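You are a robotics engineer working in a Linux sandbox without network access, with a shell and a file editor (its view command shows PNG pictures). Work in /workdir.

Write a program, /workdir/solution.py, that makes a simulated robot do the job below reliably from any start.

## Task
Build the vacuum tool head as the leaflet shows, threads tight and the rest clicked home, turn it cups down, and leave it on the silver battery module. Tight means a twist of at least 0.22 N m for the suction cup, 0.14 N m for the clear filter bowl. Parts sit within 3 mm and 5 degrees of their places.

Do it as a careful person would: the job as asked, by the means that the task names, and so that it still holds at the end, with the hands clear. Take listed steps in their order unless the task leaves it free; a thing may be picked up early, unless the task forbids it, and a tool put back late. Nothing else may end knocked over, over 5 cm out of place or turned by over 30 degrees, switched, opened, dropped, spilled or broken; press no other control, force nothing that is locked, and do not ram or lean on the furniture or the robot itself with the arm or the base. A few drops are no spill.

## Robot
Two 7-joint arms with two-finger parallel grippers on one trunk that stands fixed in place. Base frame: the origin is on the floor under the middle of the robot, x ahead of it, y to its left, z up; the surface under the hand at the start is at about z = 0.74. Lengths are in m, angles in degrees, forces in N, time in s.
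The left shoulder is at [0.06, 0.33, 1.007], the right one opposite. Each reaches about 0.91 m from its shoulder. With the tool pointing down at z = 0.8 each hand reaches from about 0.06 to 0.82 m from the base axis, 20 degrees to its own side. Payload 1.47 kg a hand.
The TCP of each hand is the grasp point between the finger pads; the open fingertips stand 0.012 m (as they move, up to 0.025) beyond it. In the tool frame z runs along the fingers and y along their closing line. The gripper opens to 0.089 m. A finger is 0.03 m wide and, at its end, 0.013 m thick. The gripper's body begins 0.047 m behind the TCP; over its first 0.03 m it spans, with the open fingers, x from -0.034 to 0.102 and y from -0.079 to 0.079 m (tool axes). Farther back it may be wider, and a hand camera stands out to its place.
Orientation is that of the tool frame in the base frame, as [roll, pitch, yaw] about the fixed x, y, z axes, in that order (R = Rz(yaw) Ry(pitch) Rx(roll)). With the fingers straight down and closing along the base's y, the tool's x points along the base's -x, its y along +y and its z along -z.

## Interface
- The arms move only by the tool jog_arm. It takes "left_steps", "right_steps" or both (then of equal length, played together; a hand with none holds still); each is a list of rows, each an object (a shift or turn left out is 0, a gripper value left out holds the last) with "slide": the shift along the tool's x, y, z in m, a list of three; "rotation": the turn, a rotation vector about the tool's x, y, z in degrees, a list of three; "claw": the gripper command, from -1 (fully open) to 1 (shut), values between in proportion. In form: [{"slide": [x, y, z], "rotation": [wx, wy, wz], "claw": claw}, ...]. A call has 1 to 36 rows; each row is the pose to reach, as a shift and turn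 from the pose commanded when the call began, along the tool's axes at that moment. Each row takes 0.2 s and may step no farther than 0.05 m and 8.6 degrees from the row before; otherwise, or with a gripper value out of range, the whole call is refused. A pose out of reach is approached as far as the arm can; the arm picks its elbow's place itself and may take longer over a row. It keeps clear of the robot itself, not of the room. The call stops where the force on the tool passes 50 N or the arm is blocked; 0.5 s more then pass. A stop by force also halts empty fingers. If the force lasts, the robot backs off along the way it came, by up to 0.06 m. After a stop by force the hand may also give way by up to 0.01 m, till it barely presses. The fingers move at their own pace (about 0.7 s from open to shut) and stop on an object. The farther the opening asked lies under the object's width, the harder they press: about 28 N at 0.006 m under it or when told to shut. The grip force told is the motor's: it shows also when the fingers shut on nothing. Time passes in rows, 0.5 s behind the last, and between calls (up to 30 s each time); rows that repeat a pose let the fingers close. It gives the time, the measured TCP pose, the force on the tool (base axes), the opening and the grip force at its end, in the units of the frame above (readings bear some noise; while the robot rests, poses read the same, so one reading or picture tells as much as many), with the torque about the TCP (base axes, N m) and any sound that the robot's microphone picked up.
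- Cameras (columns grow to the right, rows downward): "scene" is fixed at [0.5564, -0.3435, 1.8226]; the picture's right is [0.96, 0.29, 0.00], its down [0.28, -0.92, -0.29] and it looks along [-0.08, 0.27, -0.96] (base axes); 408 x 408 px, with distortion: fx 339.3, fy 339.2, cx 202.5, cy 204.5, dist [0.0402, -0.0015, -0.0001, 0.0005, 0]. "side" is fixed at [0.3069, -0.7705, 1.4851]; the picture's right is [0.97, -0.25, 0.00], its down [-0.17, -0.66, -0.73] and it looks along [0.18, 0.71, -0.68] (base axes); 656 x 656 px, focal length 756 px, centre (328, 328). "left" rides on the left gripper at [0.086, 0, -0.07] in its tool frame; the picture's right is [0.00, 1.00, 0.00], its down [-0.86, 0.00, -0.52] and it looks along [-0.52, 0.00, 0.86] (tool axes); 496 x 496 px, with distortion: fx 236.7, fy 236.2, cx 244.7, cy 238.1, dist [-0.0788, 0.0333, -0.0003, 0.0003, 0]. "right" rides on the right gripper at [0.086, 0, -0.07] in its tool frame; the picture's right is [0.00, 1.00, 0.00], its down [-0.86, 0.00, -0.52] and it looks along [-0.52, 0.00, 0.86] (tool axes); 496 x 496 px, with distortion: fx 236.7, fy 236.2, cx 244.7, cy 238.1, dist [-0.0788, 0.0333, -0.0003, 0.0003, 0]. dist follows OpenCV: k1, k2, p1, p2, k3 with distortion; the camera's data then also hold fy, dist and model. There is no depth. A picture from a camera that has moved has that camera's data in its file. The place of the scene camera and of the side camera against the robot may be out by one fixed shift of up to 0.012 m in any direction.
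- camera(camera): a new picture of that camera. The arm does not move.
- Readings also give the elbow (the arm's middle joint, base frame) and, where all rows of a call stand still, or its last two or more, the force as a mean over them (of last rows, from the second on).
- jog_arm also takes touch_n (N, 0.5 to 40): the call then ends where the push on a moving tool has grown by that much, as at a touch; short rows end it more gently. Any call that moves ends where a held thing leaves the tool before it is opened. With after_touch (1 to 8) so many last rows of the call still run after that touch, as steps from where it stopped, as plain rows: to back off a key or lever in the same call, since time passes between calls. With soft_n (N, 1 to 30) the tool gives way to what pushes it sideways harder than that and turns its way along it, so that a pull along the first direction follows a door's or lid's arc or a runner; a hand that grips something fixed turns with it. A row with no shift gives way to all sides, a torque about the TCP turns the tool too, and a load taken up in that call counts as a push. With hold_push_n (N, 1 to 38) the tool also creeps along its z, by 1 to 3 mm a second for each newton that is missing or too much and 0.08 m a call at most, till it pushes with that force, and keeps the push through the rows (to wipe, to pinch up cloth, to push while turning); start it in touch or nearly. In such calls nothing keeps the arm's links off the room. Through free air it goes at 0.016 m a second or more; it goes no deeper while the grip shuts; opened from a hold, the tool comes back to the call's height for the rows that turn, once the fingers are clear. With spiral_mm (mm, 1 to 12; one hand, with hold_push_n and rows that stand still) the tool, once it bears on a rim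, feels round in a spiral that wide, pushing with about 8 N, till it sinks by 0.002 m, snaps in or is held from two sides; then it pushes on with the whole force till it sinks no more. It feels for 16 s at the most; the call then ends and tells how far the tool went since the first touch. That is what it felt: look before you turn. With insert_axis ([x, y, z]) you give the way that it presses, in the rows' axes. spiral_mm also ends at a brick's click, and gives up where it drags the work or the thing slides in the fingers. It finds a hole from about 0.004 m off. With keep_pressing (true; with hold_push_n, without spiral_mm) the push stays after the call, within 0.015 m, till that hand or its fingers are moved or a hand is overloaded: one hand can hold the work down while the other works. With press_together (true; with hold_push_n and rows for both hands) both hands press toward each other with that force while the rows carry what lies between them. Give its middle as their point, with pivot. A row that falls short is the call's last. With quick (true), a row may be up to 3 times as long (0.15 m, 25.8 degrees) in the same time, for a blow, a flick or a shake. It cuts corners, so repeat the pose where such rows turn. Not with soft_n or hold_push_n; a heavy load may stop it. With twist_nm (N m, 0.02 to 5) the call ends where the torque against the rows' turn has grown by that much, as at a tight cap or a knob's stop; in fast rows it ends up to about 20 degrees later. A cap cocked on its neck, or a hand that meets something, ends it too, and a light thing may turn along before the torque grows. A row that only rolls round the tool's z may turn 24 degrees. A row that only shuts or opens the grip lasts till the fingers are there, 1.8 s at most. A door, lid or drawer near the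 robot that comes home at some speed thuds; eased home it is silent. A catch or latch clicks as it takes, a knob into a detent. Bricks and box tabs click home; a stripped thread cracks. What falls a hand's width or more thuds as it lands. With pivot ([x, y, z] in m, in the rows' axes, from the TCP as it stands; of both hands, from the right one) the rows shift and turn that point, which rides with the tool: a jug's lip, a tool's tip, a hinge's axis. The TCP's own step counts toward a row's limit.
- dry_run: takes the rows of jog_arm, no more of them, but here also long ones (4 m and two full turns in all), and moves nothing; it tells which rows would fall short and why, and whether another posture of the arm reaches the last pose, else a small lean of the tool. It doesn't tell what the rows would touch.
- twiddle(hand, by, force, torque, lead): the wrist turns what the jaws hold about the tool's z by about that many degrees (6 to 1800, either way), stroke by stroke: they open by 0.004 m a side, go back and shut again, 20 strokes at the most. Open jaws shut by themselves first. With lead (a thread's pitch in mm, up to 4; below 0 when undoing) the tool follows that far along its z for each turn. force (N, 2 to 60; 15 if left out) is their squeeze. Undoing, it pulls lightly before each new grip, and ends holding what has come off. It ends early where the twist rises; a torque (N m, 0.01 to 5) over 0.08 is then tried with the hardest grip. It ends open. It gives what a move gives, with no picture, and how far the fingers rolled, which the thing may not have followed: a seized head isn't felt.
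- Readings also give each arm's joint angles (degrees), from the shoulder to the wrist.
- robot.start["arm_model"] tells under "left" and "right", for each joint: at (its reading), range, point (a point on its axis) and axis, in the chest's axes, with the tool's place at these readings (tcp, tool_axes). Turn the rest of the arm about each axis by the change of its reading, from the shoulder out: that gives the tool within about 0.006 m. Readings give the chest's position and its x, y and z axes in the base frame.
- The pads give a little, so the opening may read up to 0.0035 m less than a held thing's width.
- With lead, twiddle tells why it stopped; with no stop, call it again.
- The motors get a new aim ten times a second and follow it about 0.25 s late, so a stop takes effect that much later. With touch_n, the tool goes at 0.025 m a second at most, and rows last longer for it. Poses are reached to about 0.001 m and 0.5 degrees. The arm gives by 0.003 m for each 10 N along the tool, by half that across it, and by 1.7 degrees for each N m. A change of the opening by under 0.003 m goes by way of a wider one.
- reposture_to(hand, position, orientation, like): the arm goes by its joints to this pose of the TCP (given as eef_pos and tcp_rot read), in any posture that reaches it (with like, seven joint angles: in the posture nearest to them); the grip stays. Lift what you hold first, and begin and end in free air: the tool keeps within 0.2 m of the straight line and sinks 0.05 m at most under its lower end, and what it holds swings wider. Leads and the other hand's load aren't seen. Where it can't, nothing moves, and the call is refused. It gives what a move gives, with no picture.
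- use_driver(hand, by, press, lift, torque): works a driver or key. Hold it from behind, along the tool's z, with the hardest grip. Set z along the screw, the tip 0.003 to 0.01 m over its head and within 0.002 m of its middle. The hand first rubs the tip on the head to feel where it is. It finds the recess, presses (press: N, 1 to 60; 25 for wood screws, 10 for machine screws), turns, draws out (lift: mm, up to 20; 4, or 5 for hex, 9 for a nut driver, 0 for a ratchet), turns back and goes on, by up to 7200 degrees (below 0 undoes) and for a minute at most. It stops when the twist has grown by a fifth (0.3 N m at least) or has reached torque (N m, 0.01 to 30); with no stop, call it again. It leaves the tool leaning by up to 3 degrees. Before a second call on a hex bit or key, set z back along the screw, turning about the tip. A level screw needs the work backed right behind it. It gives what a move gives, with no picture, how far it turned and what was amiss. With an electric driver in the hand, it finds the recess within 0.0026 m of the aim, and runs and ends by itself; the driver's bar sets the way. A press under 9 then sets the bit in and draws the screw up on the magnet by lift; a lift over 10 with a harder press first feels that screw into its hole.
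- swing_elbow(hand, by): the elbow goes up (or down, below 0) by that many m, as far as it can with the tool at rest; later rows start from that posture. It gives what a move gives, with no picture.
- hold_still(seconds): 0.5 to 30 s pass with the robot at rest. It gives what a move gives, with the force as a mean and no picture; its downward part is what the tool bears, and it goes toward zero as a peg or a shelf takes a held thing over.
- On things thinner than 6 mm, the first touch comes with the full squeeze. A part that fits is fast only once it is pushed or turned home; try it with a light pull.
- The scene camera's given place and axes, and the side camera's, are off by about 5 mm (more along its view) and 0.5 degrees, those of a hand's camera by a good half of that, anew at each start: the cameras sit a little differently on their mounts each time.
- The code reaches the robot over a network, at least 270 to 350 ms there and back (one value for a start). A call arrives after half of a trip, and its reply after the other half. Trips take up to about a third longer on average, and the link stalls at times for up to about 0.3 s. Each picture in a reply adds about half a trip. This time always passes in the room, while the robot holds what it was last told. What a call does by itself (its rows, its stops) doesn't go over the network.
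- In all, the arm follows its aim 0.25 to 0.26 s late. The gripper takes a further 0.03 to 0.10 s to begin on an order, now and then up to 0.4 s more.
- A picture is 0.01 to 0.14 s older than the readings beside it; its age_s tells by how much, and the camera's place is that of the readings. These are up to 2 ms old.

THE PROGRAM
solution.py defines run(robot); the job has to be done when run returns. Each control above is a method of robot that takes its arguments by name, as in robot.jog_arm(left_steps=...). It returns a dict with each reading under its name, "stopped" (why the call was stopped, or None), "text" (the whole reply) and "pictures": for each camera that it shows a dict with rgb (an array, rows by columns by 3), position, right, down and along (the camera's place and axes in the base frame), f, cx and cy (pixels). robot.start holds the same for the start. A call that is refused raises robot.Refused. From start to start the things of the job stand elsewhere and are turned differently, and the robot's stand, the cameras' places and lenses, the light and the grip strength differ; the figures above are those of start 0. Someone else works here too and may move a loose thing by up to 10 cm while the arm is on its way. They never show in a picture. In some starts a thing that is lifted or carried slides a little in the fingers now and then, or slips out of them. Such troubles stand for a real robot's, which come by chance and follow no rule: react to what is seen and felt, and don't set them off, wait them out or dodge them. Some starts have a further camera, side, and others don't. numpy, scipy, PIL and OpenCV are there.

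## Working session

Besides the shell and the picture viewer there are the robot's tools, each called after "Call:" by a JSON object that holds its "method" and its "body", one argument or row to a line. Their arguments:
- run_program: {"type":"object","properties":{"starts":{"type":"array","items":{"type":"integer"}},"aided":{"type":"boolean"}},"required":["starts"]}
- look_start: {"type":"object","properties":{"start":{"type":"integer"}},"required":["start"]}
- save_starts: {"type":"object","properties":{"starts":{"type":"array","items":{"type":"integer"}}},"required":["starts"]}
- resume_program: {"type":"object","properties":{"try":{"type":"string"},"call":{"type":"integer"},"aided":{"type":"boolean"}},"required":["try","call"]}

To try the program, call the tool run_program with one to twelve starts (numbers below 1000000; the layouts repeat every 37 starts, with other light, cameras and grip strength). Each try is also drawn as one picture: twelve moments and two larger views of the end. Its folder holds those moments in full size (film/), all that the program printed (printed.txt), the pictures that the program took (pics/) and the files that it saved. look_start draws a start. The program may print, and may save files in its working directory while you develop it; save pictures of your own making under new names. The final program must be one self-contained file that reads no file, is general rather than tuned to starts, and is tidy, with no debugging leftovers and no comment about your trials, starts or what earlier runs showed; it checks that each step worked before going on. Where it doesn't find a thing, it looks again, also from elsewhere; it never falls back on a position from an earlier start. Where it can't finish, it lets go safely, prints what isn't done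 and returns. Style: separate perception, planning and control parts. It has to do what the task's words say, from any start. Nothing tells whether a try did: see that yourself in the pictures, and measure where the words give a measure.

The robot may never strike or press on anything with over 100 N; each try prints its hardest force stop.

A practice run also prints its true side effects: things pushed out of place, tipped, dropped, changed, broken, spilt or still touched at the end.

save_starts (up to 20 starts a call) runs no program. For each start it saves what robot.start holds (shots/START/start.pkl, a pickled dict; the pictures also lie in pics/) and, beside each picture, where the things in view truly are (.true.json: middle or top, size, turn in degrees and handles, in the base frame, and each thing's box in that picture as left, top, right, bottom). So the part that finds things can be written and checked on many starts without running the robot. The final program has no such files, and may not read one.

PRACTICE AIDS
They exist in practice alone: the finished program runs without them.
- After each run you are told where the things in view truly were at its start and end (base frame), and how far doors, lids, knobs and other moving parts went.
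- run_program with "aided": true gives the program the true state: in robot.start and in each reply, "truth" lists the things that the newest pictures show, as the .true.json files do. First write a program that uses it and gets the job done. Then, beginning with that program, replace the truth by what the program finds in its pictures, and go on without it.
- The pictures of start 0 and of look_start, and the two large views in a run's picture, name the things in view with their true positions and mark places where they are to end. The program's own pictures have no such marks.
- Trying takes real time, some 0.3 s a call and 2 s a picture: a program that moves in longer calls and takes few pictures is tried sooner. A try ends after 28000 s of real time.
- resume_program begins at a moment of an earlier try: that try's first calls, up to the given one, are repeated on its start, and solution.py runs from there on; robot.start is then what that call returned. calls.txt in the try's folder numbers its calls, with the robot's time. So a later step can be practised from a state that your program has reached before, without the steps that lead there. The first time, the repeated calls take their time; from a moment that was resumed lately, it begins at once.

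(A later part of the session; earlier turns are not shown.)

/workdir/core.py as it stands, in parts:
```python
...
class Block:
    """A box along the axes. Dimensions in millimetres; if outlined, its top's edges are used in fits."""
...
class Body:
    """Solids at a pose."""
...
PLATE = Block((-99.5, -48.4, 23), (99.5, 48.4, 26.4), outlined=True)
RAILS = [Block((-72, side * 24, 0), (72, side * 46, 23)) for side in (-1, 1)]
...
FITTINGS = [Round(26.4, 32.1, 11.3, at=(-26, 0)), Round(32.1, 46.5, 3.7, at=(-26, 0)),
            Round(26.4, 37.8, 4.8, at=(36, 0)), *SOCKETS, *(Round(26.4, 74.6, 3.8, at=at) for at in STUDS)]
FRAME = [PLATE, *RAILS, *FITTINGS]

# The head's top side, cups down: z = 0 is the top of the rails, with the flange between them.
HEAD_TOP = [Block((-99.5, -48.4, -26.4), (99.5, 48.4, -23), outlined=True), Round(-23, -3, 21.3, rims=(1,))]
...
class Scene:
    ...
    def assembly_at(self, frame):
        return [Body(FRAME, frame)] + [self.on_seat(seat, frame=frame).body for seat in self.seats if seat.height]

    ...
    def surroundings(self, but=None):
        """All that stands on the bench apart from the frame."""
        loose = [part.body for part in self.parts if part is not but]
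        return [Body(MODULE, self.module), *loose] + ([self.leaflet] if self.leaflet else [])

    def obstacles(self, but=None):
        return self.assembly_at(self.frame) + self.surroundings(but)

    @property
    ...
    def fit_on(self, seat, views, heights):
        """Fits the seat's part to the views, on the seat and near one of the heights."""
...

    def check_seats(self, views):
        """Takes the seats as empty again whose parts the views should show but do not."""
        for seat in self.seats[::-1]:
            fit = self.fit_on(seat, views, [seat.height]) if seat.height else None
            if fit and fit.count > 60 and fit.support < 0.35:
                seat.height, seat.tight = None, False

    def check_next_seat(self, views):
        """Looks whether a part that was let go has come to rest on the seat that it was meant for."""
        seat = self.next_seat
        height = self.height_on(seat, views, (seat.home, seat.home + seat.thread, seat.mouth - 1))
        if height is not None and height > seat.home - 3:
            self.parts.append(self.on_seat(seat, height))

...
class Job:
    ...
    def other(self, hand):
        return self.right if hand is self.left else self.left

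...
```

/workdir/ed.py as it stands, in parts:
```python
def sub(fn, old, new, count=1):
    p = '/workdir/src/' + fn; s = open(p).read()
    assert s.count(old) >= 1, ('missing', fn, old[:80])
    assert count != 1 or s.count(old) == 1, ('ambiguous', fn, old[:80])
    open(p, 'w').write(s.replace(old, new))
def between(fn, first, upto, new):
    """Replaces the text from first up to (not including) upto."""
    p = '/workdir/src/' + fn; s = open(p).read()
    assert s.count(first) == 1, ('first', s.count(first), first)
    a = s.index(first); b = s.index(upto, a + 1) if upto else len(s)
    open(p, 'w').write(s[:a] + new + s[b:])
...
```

```bash
cd /workdir && cat src/c_perception.py
```

```text
# ======================================================================================
# Perception
# ======================================================================================

BENCH_RGB = np.array([70.0, 105.0, 105.0])
CAMERA_IN_TOOL = Pose((0.086, 0, -0.07), np.array([[0, 1, 0], [-0.8564, 0, -0.5163], [-0.5163, 0, 0.8564]]).T)


def bench_colour(rgb):
    """The bench's colour in this picture, which sets the white balance; None if little of it shows."""
    pixels = rgb[::2, ::2].reshape(-1, 3).astype(np.float32)
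    r, g, b = pixels.T
    teal = (g > 1.18 * r) & (b > 1.1 * r) & (b < 1.2 * g) & (g > 35)
    if teal.sum() < 800:
        return None
    pixels = pixels[teal]
    return np.median(pixels[pixels[:, 1] >= np.percentile(pixels[:, 1], 30)], axis=0)


def colour_labels(balanced):
    r, g, b = cv2.GaussianBlur(balanced, (0, 0), 0.7).transpose(2, 0, 1) + 6
    redness, blueness = r / g, b / g
    plain = (blueness > 0.8) & (blueness < 1.16) & (redness < 1.25)
    rules = [((redness > 1.6) & (blueness > np.where(redness > 2.9, 0.6, 0.76)) & (r > 28), RED),
             ((redness > 1.4) & (blueness <= 0.76) & (r > 70), ORANGE),
             ((redness > 0.85) & (redness <= 1.4) & (blueness < 0.68) & (g > 60), YELLOW),
             ((blueness >= 1.16) & (redness < 1.0) & (b > 55), BLUE),
             ((g < 48) | (plain & (redness > 0.8) & (g < 84)), BLACK),
             (plain & (redness <= 0.8), BENCH),
             (plain & (g > 125), WHITE),
             (plain, GREY)]
    return np.select([rule for rule, _ in rules], [label for _, label in rules], OTHER).astype(np.uint8)


class View:
    """A hand camera's picture. The camera's true place is its stated one times its mount."""

    def __init__(self, picture, mount, balance, opening):
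        self.mount = mount
        axes = np.array([picture["right"], picture["down"], picture["along"]]).T
        self.stated = Pose(picture["position"], Rotation.from_matrix(axes).as_matrix())
        self.focal = np.array([picture["f"], picture.get("fy", picture["f"])])
        self.centre = np.array([picture["cx"], picture["cy"]])
        self.distortion = np.array(picture.get("dist", np.zeros(5)), float)
        self.image = (picture["rgb"] * (BENCH_RGB / balance)).astype(np.float32)
        self.labels = colour_labels(self.image)
        self.glare = picture["rgb"].max(2) > 245
        self.tool = self.stated @ CAMERA_IN_TOOL.inverse()
        self.gripper = Body(gripper_solids(opening)[:6], self.tool)

    @property
    def pose(self):
        return self.stated @ self.mount.pose

    def lens(self, seen):
        """Pixels of points given in the camera's frame."""
        flat = np.clip(seen[..., :2] / np.maximum(seen[..., 2:], 1e-3), -3, 3)
        x, y = flat[..., 0], flat[..., 1]
        r = x * x + y * y
        k1, k2, p1, p2, k3 = self.distortion
        radial = 1 + r * (k1 + r * (k2 + r * k3))
        bent = np.stack([x * radial + 2 * p1 * x * y + p2 * (r + 2 * x * x),
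                         y * radial + p1 * (r + 2 * y * y) + 2 * p2 * x * y], -1)
        return bent * self.focal + self.centre

    def project(self, points):
        return self.lens(self.pose.inverse()(points))

    def on_level(self, pixel, z):
        """The point at height z that a pixel shows; None if its ray does not go down."""
        flat = (np.array(pixel, float) - self.centre) / self.focal
        flat = cv2.undistortPoints(flat.reshape(1, 1, 2), np.eye(3), self.distortion).ravel()
        pose = self.pose
        ray = pose.R @ np.r_[flat, 1]
        return pose.p + ray * (z - pose.p[2]) / ray[2] if ray[2] < -0.2 else None

    def inside(self, pixels, border=0):
        size = np.array(self.labels.shape[::-1])
        return ((pixels >= border) & (pixels <= size - 1 - border)).all(-1)

    def shows(self, points, blockers=(), margin=MM):
        """Which points are in the picture and hidden neither by the hand nor by the blockers."""
        pixels = self.project(points)
        free, eye = self.inside(pixels, 4), self.pose.p
        free[free] = ~self.gripper.hides(eye, points[free], margin)
        for body in blockers:
            outline = self.project(body.corners)
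            near = free & ((pixels > outline.min(0) - 6) & (pixels < outline.max(0) + 6)).all(1)
            if near.any():
                free[near] = ~body.hides(eye, points[near], margin)
        return free

    def labels_at(self, points):
        pixels = np.rint(self.project(points)).astype(int)
        within = self.inside(pixels)
        found = np.full(within.shape, UNSEEN, np.uint8)
        found[within] = self.labels[pixels[within][:, 1], pixels[within][:, 0]]
        return found

    def paint(self, canvas, body, grow=0, by_solid=False):
        """Draws the body's solids on a canvas of the picture's size, the far ones first."""
        eye = self.pose.p
        outlines = [body.pose(solid.corners) for solid in body.solids]
        for index in np.argsort([-np.linalg.norm(points.mean(0) - eye) for points in outlines]):
            hull = cv2.convexHull(np.rint(self.project(outlines[index]) * 16).astype(np.int32))
            cv2.fillConvexPoly(canvas, hull, int(index) + 1 if by_solid else 1, shift=4)
            if grow:
                cv2.polylines(canvas, [hull], True, 1, thickness=2 * grow, shift=4)
        return canvas

    def masked_labels(self, blockers, subject=None):
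        """The colour labels, unseen where the hand or a blocker is, except where the subject stands in front."""
        covered, behind = np.zeros_like(self.labels), np.zeros_like(self.labels)
        for body in [self.gripper, *blockers]:
            is_behind = subject and not body.hides(self.pose.p, subject.corners, 0).any()
            self.paint(behind if is_behind else covered, body, grow=2)
        if subject:
            covered |= behind & ~self.paint(np.zeros_like(behind), subject, grow=3)
        return np.where(covered > 0, UNSEEN, self.labels)

    def metal_apart(self, labels):
        """The labels with the pale ones sorted into the cold white of metal and the warm white of plastic."""
        _, g, b = cv2.GaussianBlur(self.image, (0, 0), 1.0).transpose(2, 0, 1) + 6
        pale = np.where((b > 0.972 * g) | self.glare, METAL, WHITE).astype(np.uint8)
        return np.where(np.isin(labels, (GREY, WHITE)), pale, labels)


@dataclass
class Mount:
    """How a camera sits off its stated place, in its own frame."""
    pose: Pose = field(default_factory=Pose)


# -------------------------------------------------------------------- fitting models to edges

def visible_edges(view, bodies, blockers, step):
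    """The edges of the bodies that the view should show, as points and directions in the base frame."""
    eye = view.pose.p
    points, ways = [], []
    for body in bodies:
        local_eye = body.pose.inverse()(eye)
        for solid in body.solids:
            some_points, some_ways = solid.edges(local_eye, step)
            points.append(body.pose(some_points))
            ways.append(some_ways @ body.pose.R.T)
    points, ways = np.concatenate(points), np.concatenate(ways)
    keep = view.shows(points, blockers)
    for body in bodies:
        keep[keep] = ~body.hides(eye, points[keep], -0.2 * MM)
    return points[keep], ways[keep]


def find_edges(view, points, ways, reach):
    """Searches across each model edge for the picture's edge: its pixel, the normal, and a weight."""
    pixels = view.project(points)
    along = unit(view.project(points + ways * 0.2 * MM) - pixels)
    normal = np.c_[along[:, 1], -along[:, 0]]
    offsets = np.arange(-reach - 1, reach + 1.01, 0.25)
    line = pixels[:, None] + normal[:, None] * offsets[None, :, None]
    profile = sum(cv2.remap(view.image, (line + along[:, None] * k).astype(np.float32), None, cv2.INTER_CUBIC,
                            borderMode=cv2.BORDER_REPLICATE) for k in (-1, 0, 1)) / 3
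    slope, offsets = np.linalg.norm(profile[:, 4:] - profile[:, :-4], axis=2), offsets[2:-2]
    before, here, after = slope[:, :-2], slope[:, 1:-1], slope[:, 2:]
    peaks = here * ((here >= before) & (here > after))
    best = np.arange(len(points)), (peaks * np.exp(-(offsets[1:-1] / reach) ** 2)).argmax(1)
    bend = np.minimum(before[best] - 2 * here[best] + after[best], -1e-6)
    offset = offsets[1:-1][best[1]] + 0.25 * np.clip(0.5 * (before[best] - after[best]) / bend, -1, 1)
    return pixels + normal * offset[:, None], normal, np.clip((peaks[best] - 4) / 14, 0, 1)


@dataclass
class Fit:
    pose: Pose
    support: float      # the share of the model's visible edge that the pictures bear out
    count: int          # how many edge points were in view


def best_fit(fits):
    return max(fits, key=lambda fit: fit.support * (fit.count > 80))


SLIDING = np.diag([0.03, 0.03, 0, 0, 0, 0])[:2]
SEATED = np.diag([0.0005, 0.0005, 0.005, 0, 0, 0])[:3]
PLANAR = np.diag([0.03, 0.03, 0, 0, 0, 0.3])[[0, 1, 5]]
TUMBLING = np.diag([0.03, 0.03, 0.005, 0.2, 0.2, 0.3])
SWAYING = np.diag([0.01, 0.01, 0.01, 0.05, 0.05, 0.05])
MOUNT_PLAY = np.diag([0.004, 0.004, 0.008, 0.006, 0.006, 0.006])


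def fit_model(views, bodies_at, start, freedom, reaches, blockers=(), step=2 * MM, free_mount=False):
    """Moves a model till its edges lie on those of the pictures.

    bodies_at gives the model's bodies at a pose. Each row of freedom is a change of pose by one
    standard deviation. reaches are the search widths in pixels, one for each round. With free_mount
    the mount that the views share is fitted too, and is left as fitted.
    """
    mount = views[0].mount
    first_mount, split = mount.pose, len(freedom)
    x = np.zeros(split + 6 * free_mount)

    def poses(x):
        return start.varied(x[:split] @ freedom), first_mount.varied(x[split:] @ MOUNT_PLAY) if free_mount else None

    def misses(x):
        (pose, mounted), across = poses(x), []
        for view, points, pixels, normal, _ in edges:
            in_camera = (view.stated @ (mounted or view.mount.pose)).inverse() @ pose
            across.append(((view.lens(in_camera(points)) - pixels) * normal).sum(1))
        return np.concatenate(across)

    for reach in reaches:
        pose, edges = poses(x)[0], []
        for view in views:
            points, ways = visible_edges(view, bodies_at(pose), blockers, step)
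            if len(points):
                edges.append((view, pose.inverse()(points), *find_edges(view, points, ways, reach)))
        if not edges:
            return Fit(start, 0.0, 0)
        strength = np.concatenate([edge[4] for edge in edges])
        miss = misses(x)
        slopes = np.array([(misses(x + 1e-4 * axis) - miss) / 1e-4 for axis in np.eye(len(x))]).T
        change = np.zeros(len(x))
        for scale in (reach / 2, reach / 3, reach / 4, reach / 4):
            weight = strength / (1 + ((miss + slopes @ change) / scale) ** 2) ** 2
            change = -np.linalg.solve(slopes.T @ (slopes * weight[:, None]) + np.eye(len(x)),
                                      slopes.T @ (miss * weight) + x)
        x = x + change
        if free_mount:
            mount.pose = poses(x)[1]
    support = float(np.mean((np.abs(misses(x)) < 0.8) * np.minimum(2 * strength, 1)))
    return Fit(poses(x)[0], support, len(strength))


# -------------------------------------------------------------------- the frame and the module

class Grid:
    """Square cells over the part of the room that the arms work in."""
    CELL = 0.005
    LOW, HIGH = np.array([0.2, -0.7]), np.array([1.05, 0.75])

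    @classmethod
    def points(cls, z):
        x, y = (np.arange(low, high, cls.CELL) for low, high in zip(cls.LOW, cls.HIGH))
        return np.stack(np.broadcast_arrays(x[:, None], y[None, :], z), -1)

    @classmethod
    def labels(cls, view, z):
        """The view's colour labels laid on the level z."""
        pixels = view.project(cls.points(z)).astype(np.float32)
        return cv2.remap(view.masked_labels(()), pixels, None, cv2.INTER_NEAREST, borderValue=UNSEEN)


def find_rectangles(views, z, half_size, band, count):
    """Likely poses of a pale rectangle at height z with bare bench in a band around it."""
    laid = np.array([Grid.labels(view, z) for view in views])
    seen = np.maximum((laid != UNSEEN).sum(0), 1)
    bench = ((laid == BENCH).sum(0) / seen).astype(np.float32)
    pale = (np.isin(laid, (GREY, WHITE)).sum(0) / seen).astype(np.float32)
    radius = int((np.hypot(*half_size) + band[1]) / Grid.CELL) + 1
    offsets = np.stack(np.mgrid[-radius:radius + 1, -radius:radius + 1], -1) * Grid.CELL
    yaws, scores = np.arange(0, 180, 5), []
    for yaw in yaws:
        beyond = (np.abs(offsets @ turn("z", yaw)[:2, :2]) - half_size).max(-1)
        within, around = (beyond < 0).astype(np.float32), ((beyond > band[0]) & (beyond < band[1])).astype(np.float32)
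        scores.append(cv2.filter2D(pale - bench, -1, within / within.sum(), borderType=cv2.BORDER_CONSTANT)
                      + cv2.filter2D(bench - pale / 2, -1, around / around.sum(), borderType=cv2.BORDER_CONSTANT))
    best, best_yaw = np.max(scores, axis=0), yaws[np.argmax(scores, axis=0)]
    places, found = Grid.points(BENCH_Z), []
    for _ in range(count):
        cell = np.unravel_index(best.argmax(), best.shape)
        found.append(Pose(places[cell], turn("z", best_yaw[cell])))
        best[np.linalg.norm(places - places[cell], axis=-1) < 0.06] = -np.inf
    return found


def search_frame(views, frame_at):
    """The frame's pose from wide views, or None."""
    fits = [fit_model(views, frame_at, Pose(guess.p, guess.R @ turn("z", flip)), PLANAR, (6, 4, 3, 2), step=3 * MM)
            for guess in find_rectangles(views, BENCH_Z + 0.026, (0.1, 0.049), (0.003, 0.02), 3) for flip in (0, 180)]

    def merit(fit):
        dark = [solid.surface(np.arange(12) * np.pi / 6, np.full(12, 0.7)) for solid in SOCKETS]
        labels = np.concatenate([view.labels_at(fit.pose(np.concatenate(dark))) for view in views])
        return fit.support + 0.3 * np.mean(labels == BLACK) if fit.count > 80 else 0

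    best = max(fits, key=merit)
    return best.pose if merit(best) > 0.4 else None


def search_module(views):
    """The battery module's pose from wide views, or None."""
    guesses = find_rectangles(views, BENCH_Z + MODULE_HEIGHT, (0.137, 0.075), (0.004, 0.05), 2)
    fits = [fit_model(views, lambda pose: [Body(MODULE, pose)], guess @ Pose((along, 0, 0)), PLANAR, (8, 5, 3, 2),
                      step=4 * MM) for guess, along in product(guesses, (-0.008, 0, 0.008))]
    best = best_fit(fits)
    note('module', best.pose.p * 1000, best.pose.yaw, '%.2f' % best.support, best.count)  # DEV
    return best.pose if best.support > 0.55 else None


def calibrate(views, frame_at, frame_pose):
    """Fits a hand camera's mount and the frame's pose together, from views around the frame."""
    return fit_model(views, frame_at, frame_pose, PLANAR, (12, 9, 6, 4, 3, 2, 1.5, 1.5), free_mount=True)


# -------------------------------------------------------------------- loose parts
< truncated lines 306-358 >
....middle[:2], part.lowest]))


def colour_match(view, labels, part, ground):
    """How well the part's colours and outline agree with the labels; None if it is mostly unseen."""
    if not view.inside(view.project(part.middle), 3):
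        return None
    drawn = view.paint(np.zeros_like(labels), part.body, by_solid=True)
    left, top, width, height = cv2.boundingRect(drawn)
    pad = 3 + max(width, height) // 5
    window = np.s_[max(top - pad, 0):top + height + pad, max(left - pad, 0):left + width + pad]
    drawn, labels = drawn[window], labels[window]
    depth = cv2.distanceTransform((drawn > 0).astype(np.uint8), cv2.DIST_L2, 3)
    beyond = cv2.distanceTransform((drawn == 0).astype(np.uint8), cv2.DIST_L2, 3)
    seen = labels != UNSEEN
    coloured, right = np.zeros_like(seen), np.zeros_like(seen)
    for index, solid in enumerate(part.kind.solids):
        if solid.colours:
            coloured |= (drawn == index + 1) & (depth > 1.5)
            right |= (drawn == index + 1) & np.isin(labels, solid.colours)
    around = (beyond > 1) & (beyond < pad) & seen
    if (coloured & seen).sum() < max(6, 0.6 * coloured.sum()) or around.sum() < 10:
        return None
    spill = np.mean(labels[around] == part.kind.colour)
    bare = np.mean(np.isin(labels[around], ground.colours))
    rest = (depth > 1.5) & ~coloured & seen
    hollow = np.sum(labels[rest] == BENCH) / (rest.sum() + 20)
    return right[coloured & seen].mean() * max(1 - 1.5 * spill, 0) * min(1, 0.3 + 2 * bare) * min(1, 1.6 - hollow)


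class PartFinder:
    """Finds loose parts on one level in a set of views, leaving out what the blockers cover."""

    def __init__(self, views, blockers, ground, subject=None):
        self.views, self.blockers, self.ground = views, blockers, ground
        self.labels = [view.masked_labels(blockers, subject) for view in views]
        if METAL in ground.colours:
            self.labels = [view.metal_apart(labels) for view, labels in zip(views, self.labels)]

    def score(self, part):
        matches = [colour_match(view, labels, part, self.ground) for view, labels in zip(self.views, self.labels)]
        matches = sorted((match for match in matches if match is not None), reverse=True)
        if not matches:
            return 0.0
        return float(np.mean(matches[:max(2, len(matches) - 1)])) * (0.9 if len(matches) == 1 < len(self.views) else 1)

    def is_gone(self, part):
        """Whether some view shows bare bench where the part should be."""
        for view, labels in zip(self.views, self.labels):
            if view.inside(view.project(part.middle), 10):
                if np.mean(labels[view.paint(np.zeros_like(labels), part.body) > 0] == BENCH) > 0.7:
                    return True
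        return False

    def refine(self, part, freedom=None):
        if freedom is None:
            freedom = SLIDING if abs(part.pose.R[2, 2]) > 0.95 else PLANAR
        views = [view for view in self.views if view.inside(view.project(part.middle), 3)]
        if not views:
            return Part(part.kind, part.pose, 0.0)
        to_middle = Pose(UP * part.kind.height / 2)
        fit = fit_model(views, lambda pose: [Body(part.kind.solids, pose @ to_middle.inverse())], part.pose @ to_middle,
                        freedom, (4, 2.5, 1.5), self.blockers, step=1.5 * MM)
        fitted = Part(part.kind, fit.pose @ to_middle.inverse(), evidence=fit.count * (2 * fit.support - 1))
        fitted.score = self.score(fitted) * min(1, 0.2 + fit.support)
        return fitted

    def pinpoint(self, part):
        """The part's exact place, if it is within about a centimetre of where it is thought to be."""
        offsets = [np.array([x, y, 0]) * 0.004 for x, y in product(range(-2, 3), repeat=2) if abs(x * y) < 4]
        return likeliest([self.refine(Part(part.kind, part.pose.shifted(offset))) for offset in offsets])

    def patches(self, kind):
        """The views and centre pixels of the patches that have the kind's colour and about its size."""
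        for view, labels in zip(self.views, self.labels):
            mask = cv2.morphologyEx((labels == kind.colour).astype(np.uint8), cv2.MORPH_OPEN, np.ones((2, 2)))
            _, _, stats, centres = cv2.connectedComponentsWithStats(mask)
            for area, centre in zip(stats[1:, cv2.CC_STAT_AREA], centres[1:]):
                place = view.on_level(centre, self.ground.level + kind.height / 2)
                if place is None or (place[:2] < Grid.LOW).any() or (place[:2] > Grid.HIGH).any():
                    continue
                disc = np.pi * (kind.radius * view.focal[0] / np.linalg.norm(place - view.pose.p)) ** 2
                if 0.35 * disc < area < 10 * disc:
                    yield view, centre, place

    def has_room(self, part):
        """Whether the part's axis stays clear of the blockers."""
        axis = part.pose(np.outer((0.2, 0.5, 0.8), UP) * part.kind.height)
        return all(body.distance(axis).min() > part.kind.width / 6 for body in self.blockers)

    def guesses(self, kind, view, pixel, lean, count):
        """The likelier ways for a part to rest at that lean with its colour at the pixel."""
        coloured = [solid for solid in kind.solids if kind.colour in solid.colours]
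        heights = np.linspace(coloured[0].z0, coloured[-1].z1, 3)
        guesses = []
        for yaw, height in product(range(0, 360, 20), heights[1:2]) if lean % 180 else product([0], heights):
            pose = resting(kind, UP * self.ground.level, lean, yaw).pose
            patch = pose(UP * height)
            guess = Part(kind, pose.shifted(view.on_level(pixel, patch[2]) - patch))
            if not lean % 180 or self.has_room(guess):
                guesses.append(Part(kind, guess.pose, self.score(guess)))
        guesses.sort(key=lambda guess: -guess.score)
        return [guess for guess in guesses[:count] if guess.score > max(0.2, (1 - count / 30) * guesses[0].score)]

    def find(self, kind, leans, where, least, guesses=6):
        """The parts of the kind that rest at one of the leans, in places that pass the test where."""
        found = []
        for view, pixel, place in self.patches(kind):
            if where(place) and all(apart(place, part.middle) > 0.012 or part.score < 0.7 for part in found):
                fitted = [self.refine(guess) for lean in leans
                          for guess in self.guesses(kind, view, pixel, lean, guesses)]
                if fitted and likeliest(fitted).score > least:
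                    found.append(likeliest(fitted))
        return distinct(found)


def likeliest(parts):
    """Of readings of one thing that agree about equally well, the one that explains the most edges."""
    best = max(part.score for part in parts)
    return max((part for part in parts if part.score >= 0.88 * best), key=lambda part: part.evidence)


def overlap(part, other):
    return apart(part.middle, other.middle) < 0.8 * (part.kind.radius + other.kind.radius)


def distinct(parts):
    """Of parts that claim the same place, keeps the likeliest; the surest come first."""
    kept = []
    while parts:
        surest = max(parts, key=lambda part: part.score)
        kept.append(likeliest([part for part in parts if overlap(part, surest)]))
        parts = [part for part in parts if not overlap(part, surest)]
    return kept


def fit_in_hand(view, kind, held):
    """Fits a held part's pose in the tool frame. It can slide and turn only along the pads."""
    x, y, z = view.tool.R.T
    freedom = np.array([[*x * MM, 0, 0, 0], [*y * 0.5 * MM, 0, 0, 0], [*z * 3 * MM, 0, 0, 0], [0, 0, 0, *y * 0.03]])
    fits = [fit_model([view], lambda pose: [Body(kind.solids, pose)], (view.tool @ held).shifted(-UP * sag * MM),
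                      freedom, (4, 3, 2, 1.5, 1.5), step=MM) for sag in range(-4, 21, 4)]
    best = max(fits, key=lambda fit: fit.support)
    return Fit(view.tool.inverse() @ best.pose, best.support, best.count)


# -------------------------------------------------------------------- the finished head

def fit_head(views, head_at, frame):
    """Fits the whole head near a pose of its frame."""
    return best_fit(fit_model(views, head_at, frame, SWAYING, reaches, step=3 * MM)
                    for reaches in ((5, 4, 2.5, 1.5), (16, 12, 8, 6, 4, 2.5, 1.5)))


class HeadFinder:
    """Finds the head however it rests: poses are drawn by lot, and those that match its colours best are varied."""
    POINTS = np.array([point for _, _, points in HEAD_MARKS for point in points]) * MM
    GROUPS = np.array([group for group, (_, _, points) in enumerate(HEAD_MARKS) for _ in points])
    EXTREMES = np.r_[RAILS[0].corners, RAILS[1].corners, [(x * MM, y * MM, HEAD_HEIGHT) for x, y in STUDS]]

    def __init__(self, views, blockers):
        self.views, self.finder = views, PartFinder(views, blockers, Ground(BENCH_Z + 0.05))
        self.random = np.random.default_rng(len(views))

    def merit_maps(self, labels, blur):
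        """What a mark of each group gains at each pixel; the last map is for a mark behind the plate."""
        behind = -0.7 * (labels == BENCH)
        maps = [behind + weight * (np.isin(labels, colours) - 0.15 * (labels != UNSEEN))
                for colours, weight, _ in HEAD_MARKS] + [behind]
        return np.array([np.pad(cv2.GaussianBlur(each, (0, 0), blur)[1:-1, 1:-1], 1) for each in maps])

    def merits(self, places, turns, blur):
        points, total = places[:, None] + self.POINTS @ turns.as_matrix().transpose(0, 2, 1), 0
        for view, labels in zip(self.views, self.finder.labels):
            sight = turns.inv().apply(view.pose.p - places)[:, None] - self.POINTS
            share = (0.025 - self.POINTS[:, 2:]) / sight[..., 2:]
            hidden = (share[..., 0] > 0) & (np.abs(self.POINTS + share * sight) < PLATE.high).all(-1)
            column, row = np.clip(view.project(points), 0, np.array(labels.shape[::-1]) - 1).astype(int).T
            total = total + self.merit_maps(labels, blur)[np.where(hidden, -1, self.GROUPS).T, row, column].sum(0)
        return total

    def draw(self, count):
        """Poses that rest on the bench or the module, with a spacer or the flange on a patch of its colour."""
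        marks = {SPACER: [(x, y, 47) for x, y in STUDS], FLANGE: [(0, 0, 4)]}
        sights = [(view.pose.p, place - view.pose.p, np.array(marks[kind][index % len(marks[kind])]) * MM)
                  for kind in marks for view, _, place in self.finder.patches(kind) for index in range(4)]
        if not sights:
            raise Setback("the head is not to be seen")
        eyes, rays, marks = np.array(sights)[self.random.integers(len(sights), size=count)].transpose(1, 0, 2)
        rolls = self.random.choice((0, 90, 180, 180, 270), count) + self.random.normal(0, 10, count)
        turns = Rotation.from_euler("xyz", np.c_[rolls, self.random.normal(0, 30, count),
                                                 self.random.uniform(0, 360, count)], degrees=True)
        marks, lowest = turns.apply(marks), (turns.as_matrix()[:, 2] @ self.EXTREMES.T).min(1)
        heights = BENCH_Z + self.random.choice((0, 0, MODULE_HEIGHT), count) - lowest + marks[:, 2]
        return eyes + rays * ((heights - eyes[:, 2]) / rays[:, 2])[:, None] - marks, turns

    def guesses(self, count):
        """The likeliest poses of the frame; no two are alike."""
        places, turns = self.draw(16000)
        best = np.argsort(-self.merits(places, turns, 6))[:100]
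        places, turns = places[best], turns[best]
        for spread in 0.8 ** np.arange(10):
            changes = self.random.normal(0, spread, (100, 20, 6)) * (np.arange(20) > 0)[:, None]
            places = np.repeat(places, 20, axis=0) + 0.012 * changes[..., :3].reshape(-1, 3)
            turns = Rotation.from_rotvec(0.15 * changes[..., 3:].reshape(-1, 3)) * turns[np.repeat(range(100), 20)]
            merits = self.merits(places, turns, 1.5 + 4 * spread)
            best = merits.reshape(100, 20).argmax(1) + 20 * np.arange(100)
            places, turns, merits = places[best], turns[best], merits[best]
        poses = []
        for index in np.argsort(-merits):
            pose = Pose(places[index], turns[index].as_matrix())
            if all(np.abs(pose(self.POINTS) - other(self.POINTS)).max() > 0.02 for other in poses[:count]):
                poses.append(pose)
        return poses[:count]


def search_head(views, head_at, blockers):
    """The best fit of the finished head, wherever and however it rests."""
    fit = best_fit(fit_head(views, head_at, guess) for guess in HeadFinder(views, blockers).guesses(4))
    return best_fit([fit, fit_head(views, head_at, fit.pose @ HALF_TURN)])


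# -------------------------------------------------------------------- the bench and the leaflet

class Bench:
    """The cells that some view shows as bare bench, and how far each cell lies from the bench's edge."""

    def __init__(self, views):
        self.bare = np.any([Grid.labels(view, BENCH_Z) == BENCH for view in views], axis=0)
        wide = cv2.morphologyEx(self.bare.astype(np.uint8), cv2.MORPH_OPEN, np.ones((5, 5)))
        _, patches, stats, _ = cv2.connectedComponentsWithStats(wide)
        largest = patches == 1 + stats[1:, cv2.CC_STAT_AREA].argmax()
        top = cv2.fillConvexPoly(np.zeros_like(wide), cv2.convexHull(cv2.findNonZero(largest.astype(np.uint8))), 1)
        self.margins = cv2.distanceTransform(np.pad(top, 1), cv2.DIST_L2, 3)[1:-1, 1:-1] * Grid.CELL

    def margin(self, points):
        cells = np.clip(np.rint((points[..., :2] - Grid.LOW) / Grid.CELL), 0, np.array(self.bare.shape) - 1).astype(int)
        return self.margins[cells[..., 0], cells[..., 1]]


def search_leaflet(views, bench, others):
    """The leaflet's stand as a slab leaning back from its front edge; None if it does not show."""
    places = Grid.points(BENCH_Z)
    pale = np.any([np.isin(Grid.labels(view, BENCH_Z), (GREY, WHITE)) for view in views], axis=0) & ~bench
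    for body in others:
        pale &= body.distance(places.reshape(-1, 3) + UP * 0.02).reshape(pale.shape) > 0.03
    pale = cv2.morphologyEx(pale.astype(np.uint8), cv2.MORPH_OPEN, np.ones((9, 9))) > 0
    front = pale[8:] & ~pale[7:-1] & bench[6:-2] & bench[:-8]
    front &= (bench[::-1].cumsum(0)[::-1].max(1) > 0)[8:, None]
    columns = np.flatnonzero(front.any(0))
    edge = places[8 + front.argmax(0)[columns], columns, :2]
    best = np.zeros((0, 2))
    for yaw in range(-30, 31):
        depth = edge @ turn("z", yaw)[:2, 0]
        together = np.abs(depth[:, None] - depth) < Grid.CELL
        if len(edge) and together.sum(1).max() > len(best):
            best, best_yaw = edge[together[together.sum(1).argmax()]], yaw
    if len(best) < 40:
        return None
    half = np.ptp(best[:, 1]) / 2 / MM + 10
    middle = np.r_[(best.min(0) + best.max(0)) / 2, BENCH_Z]
    return Body([Block((0, -half, 0), (100, half, 305))], Pose(middle, turn("z", best_yaw) @ turn("y", 29)))
```

```bash
cd /workdir && cat ed.py && cat > _e.py <<'EOF'
from ed import *
sub(B, '''FRAME = [PLATE, *RAILS, *FITTINGS]
''', '''FRAME = [PLATE, *RAILS, *FITTINGS]
UNDER_PLATE = Block((-99.5, -48.4, 0), (99.5, 48.4, 23))    # empty, but out of reach from above
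''')
sub(F, '''        return self.assembly_at(self.frame) + self.surroundings(but)
''', '''        return [*self.assembly_at(self.frame), Body([UNDER_PLATE], self.frame), *self.surroundings(but)]
''')
sub(F, '''        """Takes the seats as empty again whose parts the views should show but do not."""
        for seat in self.seats[::-1]:
            fit = self.fit_on(seat, views, [seat.height]) if seat.height else None
            if fit and fit.count > 60 and fit.support < 0.35:
                seat.height, seat.tight = None, False
''', '''        """Takes the seats as empty again whose parts the views should show but do not.
        A part that is in its place keeps the one beneath it there."""
        for seat in self.seats[::-1]:
            covered = any(other.at == seat.at and other.height and other.mouth > seat.mouth or
                          other.at == seat.at and other.height and other.home > seat.home for other in self.seats)
            fit = self.fit_on(seat, views, [seat.height]) if seat.height and not covered else None
            if fit and fit.count > 60 and fit.support < 0.35:
                seat.height, seat.tight = None, False
''')
EOF
sed -n 300,362p src/c_perception.py; cat src/e_control.py
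```

```text
def sub(fn, old, new, count=1):
    p = '/workdir/src/' + fn; s = open(p).read()
    assert s.count(old) >= 1, ('missing', fn, old[:80])
    assert count != 1 or s.count(old) == 1, ('ambiguous', fn, old[:80])
    open(p, 'w').write(s.replace(old, new))
def between(fn, first, upto, new):
    """Replaces the text from first up to (not including) upto."""
    p = '/workdir/src/' + fn; s = open(p).read()
    assert s.count(first) == 1, ('first', s.count(first), first)
    a = s.index(first); b = s.index(upto, a + 1) if upto else len(s)
    open(p, 'w').write(s[:a] + new + s[b:])
A, B, C, D, E, F, G = 'a_geometry.py b_models.py c_perception.py d_planning.py e_control.py f_scene.py g_job.py'.split()
def calibrate(views, frame_at, frame_pose):
    """Fits a hand camera's mount and the frame's pose together, from views around the frame."""
    return fit_model(views, frame_at, frame_pose, PLANAR, (12, 9, 6, 4, 3, 2, 1.5, 1.5), free_mount=True)


# -------------------------------------------------------------------- loose parts

@dataclass
class Ground:
    """A level that parts rest on, and its colours."""
    level: float
    colours: tuple = ()


ON_BENCH = Ground(BENCH_Z, (BENCH,))
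ON_PLATE = Ground(BENCH_Z + PLATE_TOP * MM, (METAL, BENCH))


@dataclass(eq=False)
class Part:
    kind: Kind
    pose: Pose
    score: float = 1.0      # how well its colours and edges agree with the pictures
    evidence: float = 0.0   # edge points that the pictures bear out, less those that they do not

    @cached_property
    def body(self):
        return Body(self.kind.solids, self.pose)

    @property
    def middle(self):
        return self.pose(UP * self.kind.height / 2)

    @property
    def reversed(self):
        """The part in the same place, end for end."""
        return Part(self.kind, self.pose @ Pose(UP * self.kind.height) @ TURNED_OVER)

    @property
    def lowest(self):
        return self.body.corners[:, 2].min()

    @property
    def upright(self):
        return self.pose.R[2, 2] > 0.95

    @property
    def inverted(self):
        return self.pose.R[2, 2] < -0.9

    @property
    def ground(self):
        return ON_PLATE if self.lowest > BENCH_Z + 0.018 else ON_BENCH


def resting(kind, place, lean, yaw):
    """A part resting with its middle over the place, its axis leaning from upright toward the yaw."""
    part = Part(kind, Pose(place, turn("z", yaw) @ turn("y", lean)))
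    return Part(kind, part.pose.shifted(place - np.r_[part.middle[:2], part.lowest]))


def colour_match(view, labels, part, ground):
    """How well the part's colours and outline agree with the labels; None if it is mostly unseen."""
# ======================================================================================
# Control
# ======================================================================================

FELL_SHORT = "it fell short"


class Link:
    """The robot's controls, with the latest readings and the sounds heard."""

    def __init__(self, robot):
        self.robot, self.readings, self.sounds = robot, robot.start, ""

    def call(self, control, **arguments):
        try:
            self.readings = getattr(self.robot, control)(**arguments)
        except self.robot.Refused as refusal:
            raise Setback(f"{control} was refused: {refusal}") from refusal
        self.sounds += f" {self.readings.get('heard', '')}"
        return self.readings

    def can_play(self, **steps):
        """Whether the arms would reach every row; nothing moves."""
        try:
            return "fall short" not in self.robot.dry_run(**steps)["text"]
        except self.robot.Refused:
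            return False


def rows(steps, opening=None):
    """jog_arm rows for steps in the tool's frame; their rotation vectors run on past half a turn."""
    claw = {} if opening is None else {"claw": float(np.clip(1 - 2 * opening / FULL_OPENING, -1, 1))}
    made, last = [], np.zeros(3)
    for step in steps:
        short = Rotation.from_matrix(step.R).as_rotvec(degrees=True)
        last = min((short, short - 360 * unit(short)), key=lambda vector: np.linalg.norm(vector - last))
        made.append({"slide": step.p.tolist(), "rotation": last.tolist(), **claw})
    return made


def line(start, goal, step, spin=0.0, turn_step=8.0):
    """Poses along a straight line; spin is the part of the turn that goes about the vertical."""
    spun = Pose(start.p, turn("z", spin) @ start.R)
    change = spun.change_to(goal)
    angle = abs(spin) + np.degrees(np.linalg.norm(change[3:]))
    count = 1 + int(max(np.linalg.norm(change[:3]) / step, angle / turn_step))
    poses = []
    for share in np.arange(1, count + 1) / count:
        pose = spun.varied(share * change)
        poses.append(Pose(pose.p, turn("z", (share - 1) * spin) @ pose.R))
    return poses


class Hand:
    """One arm with its gripper and camera."""

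    def __init__(self, link, name):
        self.link, self.name = link, name
        self.side = 1 if name == "left" else -1
        start = link.robot.start
        self.shoulder = np.array(start["chest position"]) + start["arm_model"][name]["point"][0]
        self.parking = tool_pose((0.33, self.side * 0.48, LOOKOUT_Z), self.side * 30)
        self.mount, self.balance = Mount(), BENCH_RGB
        self.aim = self.pose    # estimate of the commanded pose, which rows are counted from

    # ---------------------------------------------------------------- sensing

    def read(self, key):
        return self.link.readings[f"{self.name}_{key}"]

    @property
    def pose(self):
        return Pose(self.read("eef_pos"), turn("xyz", self.read("tcp_rot")))

    @property
    def opening(self):
        return self.read("opening")

    @property
    def body(self):
        return Body(gripper_solids(self.opening), self.pose)

    def is_at(self, goal, tolerance):
        error = self.pose.change_to(goal)
        return np.linalg.norm(error[:3]) < tolerance and np.linalg.norm(error[3:]) < np.radians(4)

    def swing_of(self, pose):
        """How far the camera is turned from pointing away from the shoulder."""
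        return wrap(tool_yaw(pose) - heading(pose.p - self.shoulder))

    @property
    def is_wound(self):
        """Whether the upper arm has worked itself round, or the wrist is about to flip."""
        joints = self.read("joint angles")
        return abs(joints[2]) > 85 or joints[5] < 15

    @property
    def is_gripping(self):
        return self.read("grip_force") > 5

    def push(self):
        """The mean upward force on the resting tool."""
        return self.link.call("hold_still", seconds=0.8)[f"{self.name}_mean force"][2]

    def view_of(self, picture):
        balance = bench_colour(picture["rgb"])
        self.balance = self.balance if balance is None else balance
        return View(picture, self.mount, self.balance, self.opening)

    def look(self):
        return self.view_of(self.link.robot.camera(camera=self.name)["pictures"][self.name])

    # ---------------------------------------------------------------- moving

    def play(self, steps, opening=None, **options):
        """Plays steps from the commanded pose as one call; tells why they were stopped, if they were."""
        stopped = self.link.call("jog_arm", **{f"{self.name}_steps": rows(steps, opening)}, **options)["stopped"]
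        meant = self.aim @ steps[-1]
        error = self.pose.change_to(meant)
        arrived = not stopped and np.linalg.norm(error[:3]) < 2 * MM and np.linalg.norm(error[3:]) < 0.02
        self.aim = self.pose.varied(0.6 * error) if arrived else self.pose
        return stopped

    def follow(self, poses, opening=None, **options):
        """Moves through the poses, in one row for each where they are close enough together."""
        for first in range(0, len(poses), 16):
            some, back = [self.aim, *poses[first:first + 16]], self.aim.inverse()
            steps = [back @ pose for a, b in zip(some, some[1:]) for pose in line(a, b, 0.045, turn_step=8.2)]
            stopped = self.play(steps, opening, **options)
            if stopped or not self.is_at(some[-1], 0.012):
                return stopped or FELL_SHORT
        return None

    def move(self, goal, opening=None, step=0.025, **options):
        return self.follow(line(self.aim, goal, step), opening, **options)

    def carry(self, goal, opening=None):
        """Moves gently in a straight line that has to be free."""
        stopped = self.follow(line(self.aim, goal, 0.015, turn_step=5) + [goal], opening)
        if stopped:
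            raise Setback(f"the {self.name} hand did not get there: {stopped}")

    def feel_to(self, goal, force=4.0, step=0.004):
        """Moves slowly toward the goal; tells whether a touch ended the move."""
        return bool(self.move(goal, step=step, touch_n=force))

    def settle(self, goal):
        """Moves to a goal close by, and corrects what is left sideways."""
        for _ in range(3):
            if self.follow(line(self.aim, goal, 0.004) + [goal], touch_n=5):
                raise Setback(f"the {self.name} hand met something")
            if apart(self.pose.p, goal.p) < 0.5 * MM:
                return

    def rise(self, height=None):
        goal = overhead(self.aim) if height is None else self.aim.shifted(UP * height)
        stopped = goal.p[2] > self.aim.p[2] + MM and self.move(goal, step=0.015)
        if stopped and stopped != FELL_SHORT:
            raise Setback(f"the {self.name} hand was stopped on its way up: {stopped}")

    def route(self, goal):
        """Poses from over the hand to over the goal at a safe height, turning the way that the wrist allows."""
        up, over = overhead(self.aim), overhead(goal)
        spin = (self.swing_of(over) - self.swing_of(up)
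                + wrap(heading(over.p - self.shoulder) - heading(up.p - self.shoulder)))
        return [up] + [drawn_in(self.shoulder, pose) for pose in line(up, over, 0.03, spin)]

    def reaches(self, goal):
        """Whether the arm, as it stands, can travel to the goal."""
        back, route = self.aim.inverse(), self.route(goal)
        steps = [back @ pose for pose in [*route[::3], route[-1], goal]]
        return self.link.can_play(**{f"{self.name}_steps": rows(steps)})

    def travel(self, goal, opening=None, lowered=list):
        """Goes up, across, and feels its way down; by way of its parking place if the arm cannot go straight."""
        for detour in (self.is_wound and not self.is_gripping, True):
            if detour:
                self.unwind()
            route = lowered(self.route(goal))
            self.rise(route[0].p[2] - self.aim.p[2])
            stopped = self.follow(route[1:], opening)
            if stopped != FELL_SHORT:
                break
        if not stopped and route[-1].p[2] > goal.p[2] + MM:
            stopped = self.move(goal, step=0.01, touch_n=6)
        if not stopped and not self.is_at(goal, 0.004):
            stopped = self.move(goal)
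        if stopped or not self.is_at(goal, 0.004):
            raise Setback(f"the {self.name} hand did not get there: {stopped or FELL_SHORT}")

    def descend(self, goal, approach):
        """Lines up that far over the goal, and goes straight down to it with a light touch."""
        above = goal.shifted(UP * approach)
        if self.follow(line(self.aim, above, 0.004) + line(above, goal, 0.005) + [goal], touch_n=5):
            raise Setback(f"the fingers of the {self.name} hand met something")

    def reposture(self, goal):
        """Goes by the joints to a pose, in the posture with the elbow up; tells whether there was a way."""
        like = [-self.side * heading(goal.p - self.shoulder), -10, 0, 115, 0, 70, 0]
        angles = Rotation.from_matrix(goal.R).as_euler("xyz", degrees=True)
        try:
            self.link.call("reposture_to", hand=self.name, position=goal.p.tolist(), orientation=angles.tolist(),
                           like=[float(angle) for angle in like])
        except Setback:
            return False
        self.aim = self.pose
        return True

    def unwind(self):
        """Parks in the posture with the elbow up, by way of a place where the upper arm stands upright."""
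        outward = self.parking.p - self.shoulder
        stage = self.parking.shifted(unit(outward) * [0.15, 0.15, 0])
        self.rise()
        swing = wrap(heading(outward) - heading(self.aim.p - self.shoulder))
        stopped = self.move(Pose(stage.p, turn("z", swing) @ self.aim.R))
        if stopped and stopped != FELL_SHORT:
            raise Setback(f"the {self.name} hand did not get there: {stopped}")
        if not self.reposture(self.parking):
            self.reposture(stage)
            self.move(self.parking)

    def park(self):
        if not self.is_wound and not self.is_at(self.parking, 0.02):
            self.travel(self.parking)
        if self.is_wound:
            self.unwind()

    def withdraw(self):
        """Lets go, and gets clear: upward if the fingers point down, and backward if they are level."""
        if self.is_gripping:
            self.set_opening(min(self.opening + 0.008, FULL_OPENING))
        if self.pose.R[2, 2] > -0.4:
            self.carry(backed_off(self.aim, 0.1))
            self.carry(tool_pose(self.aim.p + (0, self.side * 0.12, 0), 0))
        self.rise()

    def roll(self, degrees, step=22.0, pitch=0.0, **options):
        """Turns about the tool's axis, following a thread; tells why it was stopped, if it was."""
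        calls = 1 + int(abs(degrees) / min(160, 30 * step))
        count = 1 + int(abs(degrees) / calls / step)
        angles = np.arange(1, count + 1) * degrees / calls / count
        for _ in range(calls):
            stopped = self.play([Pose(UP * pitch * angle / 360, turn("z", angle)) for angle in angles], **options)
            if stopped:
                return stopped
        return None

    def wrench(self, torque, pitch):
        """Twists what the fingers hold with their hardest grip; tells why it was stopped, if it was."""
        stopped = self.link.call("twiddle", hand=self.name, by=30, force=60, torque=torque, lead=pitch / MM)["stopped"]
        self.aim = self.pose
        return stopped

    def wind_back(self, goal, degrees):
        """Turns the open fingers back by about that many degrees, and ends at the goal."""
        self.roll(-degrees)
        if self.move(goal, step=0.005):
            raise Setback(f"the {self.name} hand met something")

    def set_opening(self, opening):
        self.play([Pose()], opening)

    def grasp(self, width):
        """Shuts the fingers and makes sure that they hold something that wide."""
        self.set_opening(0)
        if not self.holds(width):
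            raise Setback(f"the {self.name} hand shut to {self.opening / MM:.0f} mm instead of {width / MM:.0f}")

    def holds(self, width):
        return -0.001 - 0.2 * width < self.opening - width < 0.004


@dataclass
class Grip:
    """A part, or the head by one of its handles, in a hand. held is the pose, in the tool frame, of the
    footing that it will be put down on; stance is its own pose on that footing."""
    hand: Hand
    kind: Kind | Handle
    width: float
    held: Pose
    stance: Pose = field(default_factory=Pose)

    @property
    def pose(self):
        return self.hand.pose @ self.held

    @property
    def height(self):
        """Of the footing over the bench, in millimetres."""
        return (self.pose.p[2] - BENCH_Z) / MM

    @property
    def is_kept(self):
        return self.hand.holds(self.width)

    def part_at(self, tool):
        return Part(self.kind, tool @ self.held @ self.stance)

    def tool_at(self, foot, yaw):
        """The tool pose that stands the footing on a point."""
        return Pose(foot, turn("z", yaw)) @ self.held.inverse()

    def check(self):
        if not self.is_kept:
            raise Setback(f"the {self.kind.name} is no longer in the hand")
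```

```bash
cd /workdir && cat > _e.py <<'EOF'
from ed import *
sub(B, '''FRAME = [PLATE, *RAILS, *FITTINGS]
''', '''FRAME = [PLATE, *RAILS, *FITTINGS]
UNDER_PLATE = Block((-99.5, -48.4, 0), (99.5, 48.4, 23))    # mostly empty, but out of reach from above
''')
sub(F, '''        return self.assembly_at(self.frame) + self.surroundings(but)
''', '''        return [*self.assembly_at(self.frame), Body([UNDER_PLATE], self.frame), *self.surroundings(but)]
''')
between(F, '    def check_seats(self', '    def check_next_seat', '''    def check_seats(self, views):
        """Takes the seats as empty again whose parts the views should show but do not.
        A part that is in its place keeps the one beneath it there."""
        capped = set()
        for seat in self.seats[::-1]:
            if seat.height and seat.at not in capped:
                fit = self.fit_on(seat, views, [seat.height])
                if fit.count > 60 and fit.support < 0.35:
                    seat.height, seat.tight = None, False
                else:
                    capped.add(seat.at)

''')
EOF
python _e.py && grep -h '# sits' runs/0[123]*/trace.txt | python -c "
import sys,re,collections
import numpy as np
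d=collections.defaultdict(list)
for l in sys.stdin:
    m=re.match(r'\s*# sits (.*?) \[(.*?)\] \[(.*?)\] (\S+) (\d+)',l)
    if not m: continue
    if len(m[3].split())==1 and int(m[5])>60: d[m[1]].append(float(m[4]))
for k,v in d.items():
    v=np.sort(v); print(k,len(v),v[:14], np.percentile(v,[5,50]))
"
```

```text
white filter 103 [0.22 0.69 0.69 0.7  0.73 0.74 0.75 0.76 0.79 0.79 0.81 0.82 0.82 0.82] [0.741 0.89 ]
clear filter bowl 425 [0.6  0.61 0.61 0.62 0.62 0.63 0.64 0.64 0.64 0.65 0.65 0.65 0.65 0.66] [0.66 0.74]
yellow ejector 298 [0.34 0.46 0.47 0.51 0.57 0.57 0.59 0.62 0.63 0.63 0.64 0.65 0.65 0.66] [0.67 0.87]
black silencer 302 [0.73 0.74 0.75 0.76 0.79 0.79 0.81 0.82 0.82 0.82 0.82 0.82 0.82 0.83] [0.83 0.94]
orange tipped sensor 538 [0.75 0.75 0.75 0.76 0.77 0.77 0.78 0.78 0.78 0.78 0.78 0.78 0.79 0.79] [0.8  0.89]
red spacer 790 [0.73 0.77 0.81 0.81 0.81 0.81 0.81 0.82 0.82 0.83 0.83 0.83 0.83 0.83] [0.89 0.98]
suction cup 898 [0.64 0.67 0.68 0.69 0.69 0.7  0.7  0.71 0.72 0.73 0.74 0.74 0.75 0.76] [0.82 0.92]
```

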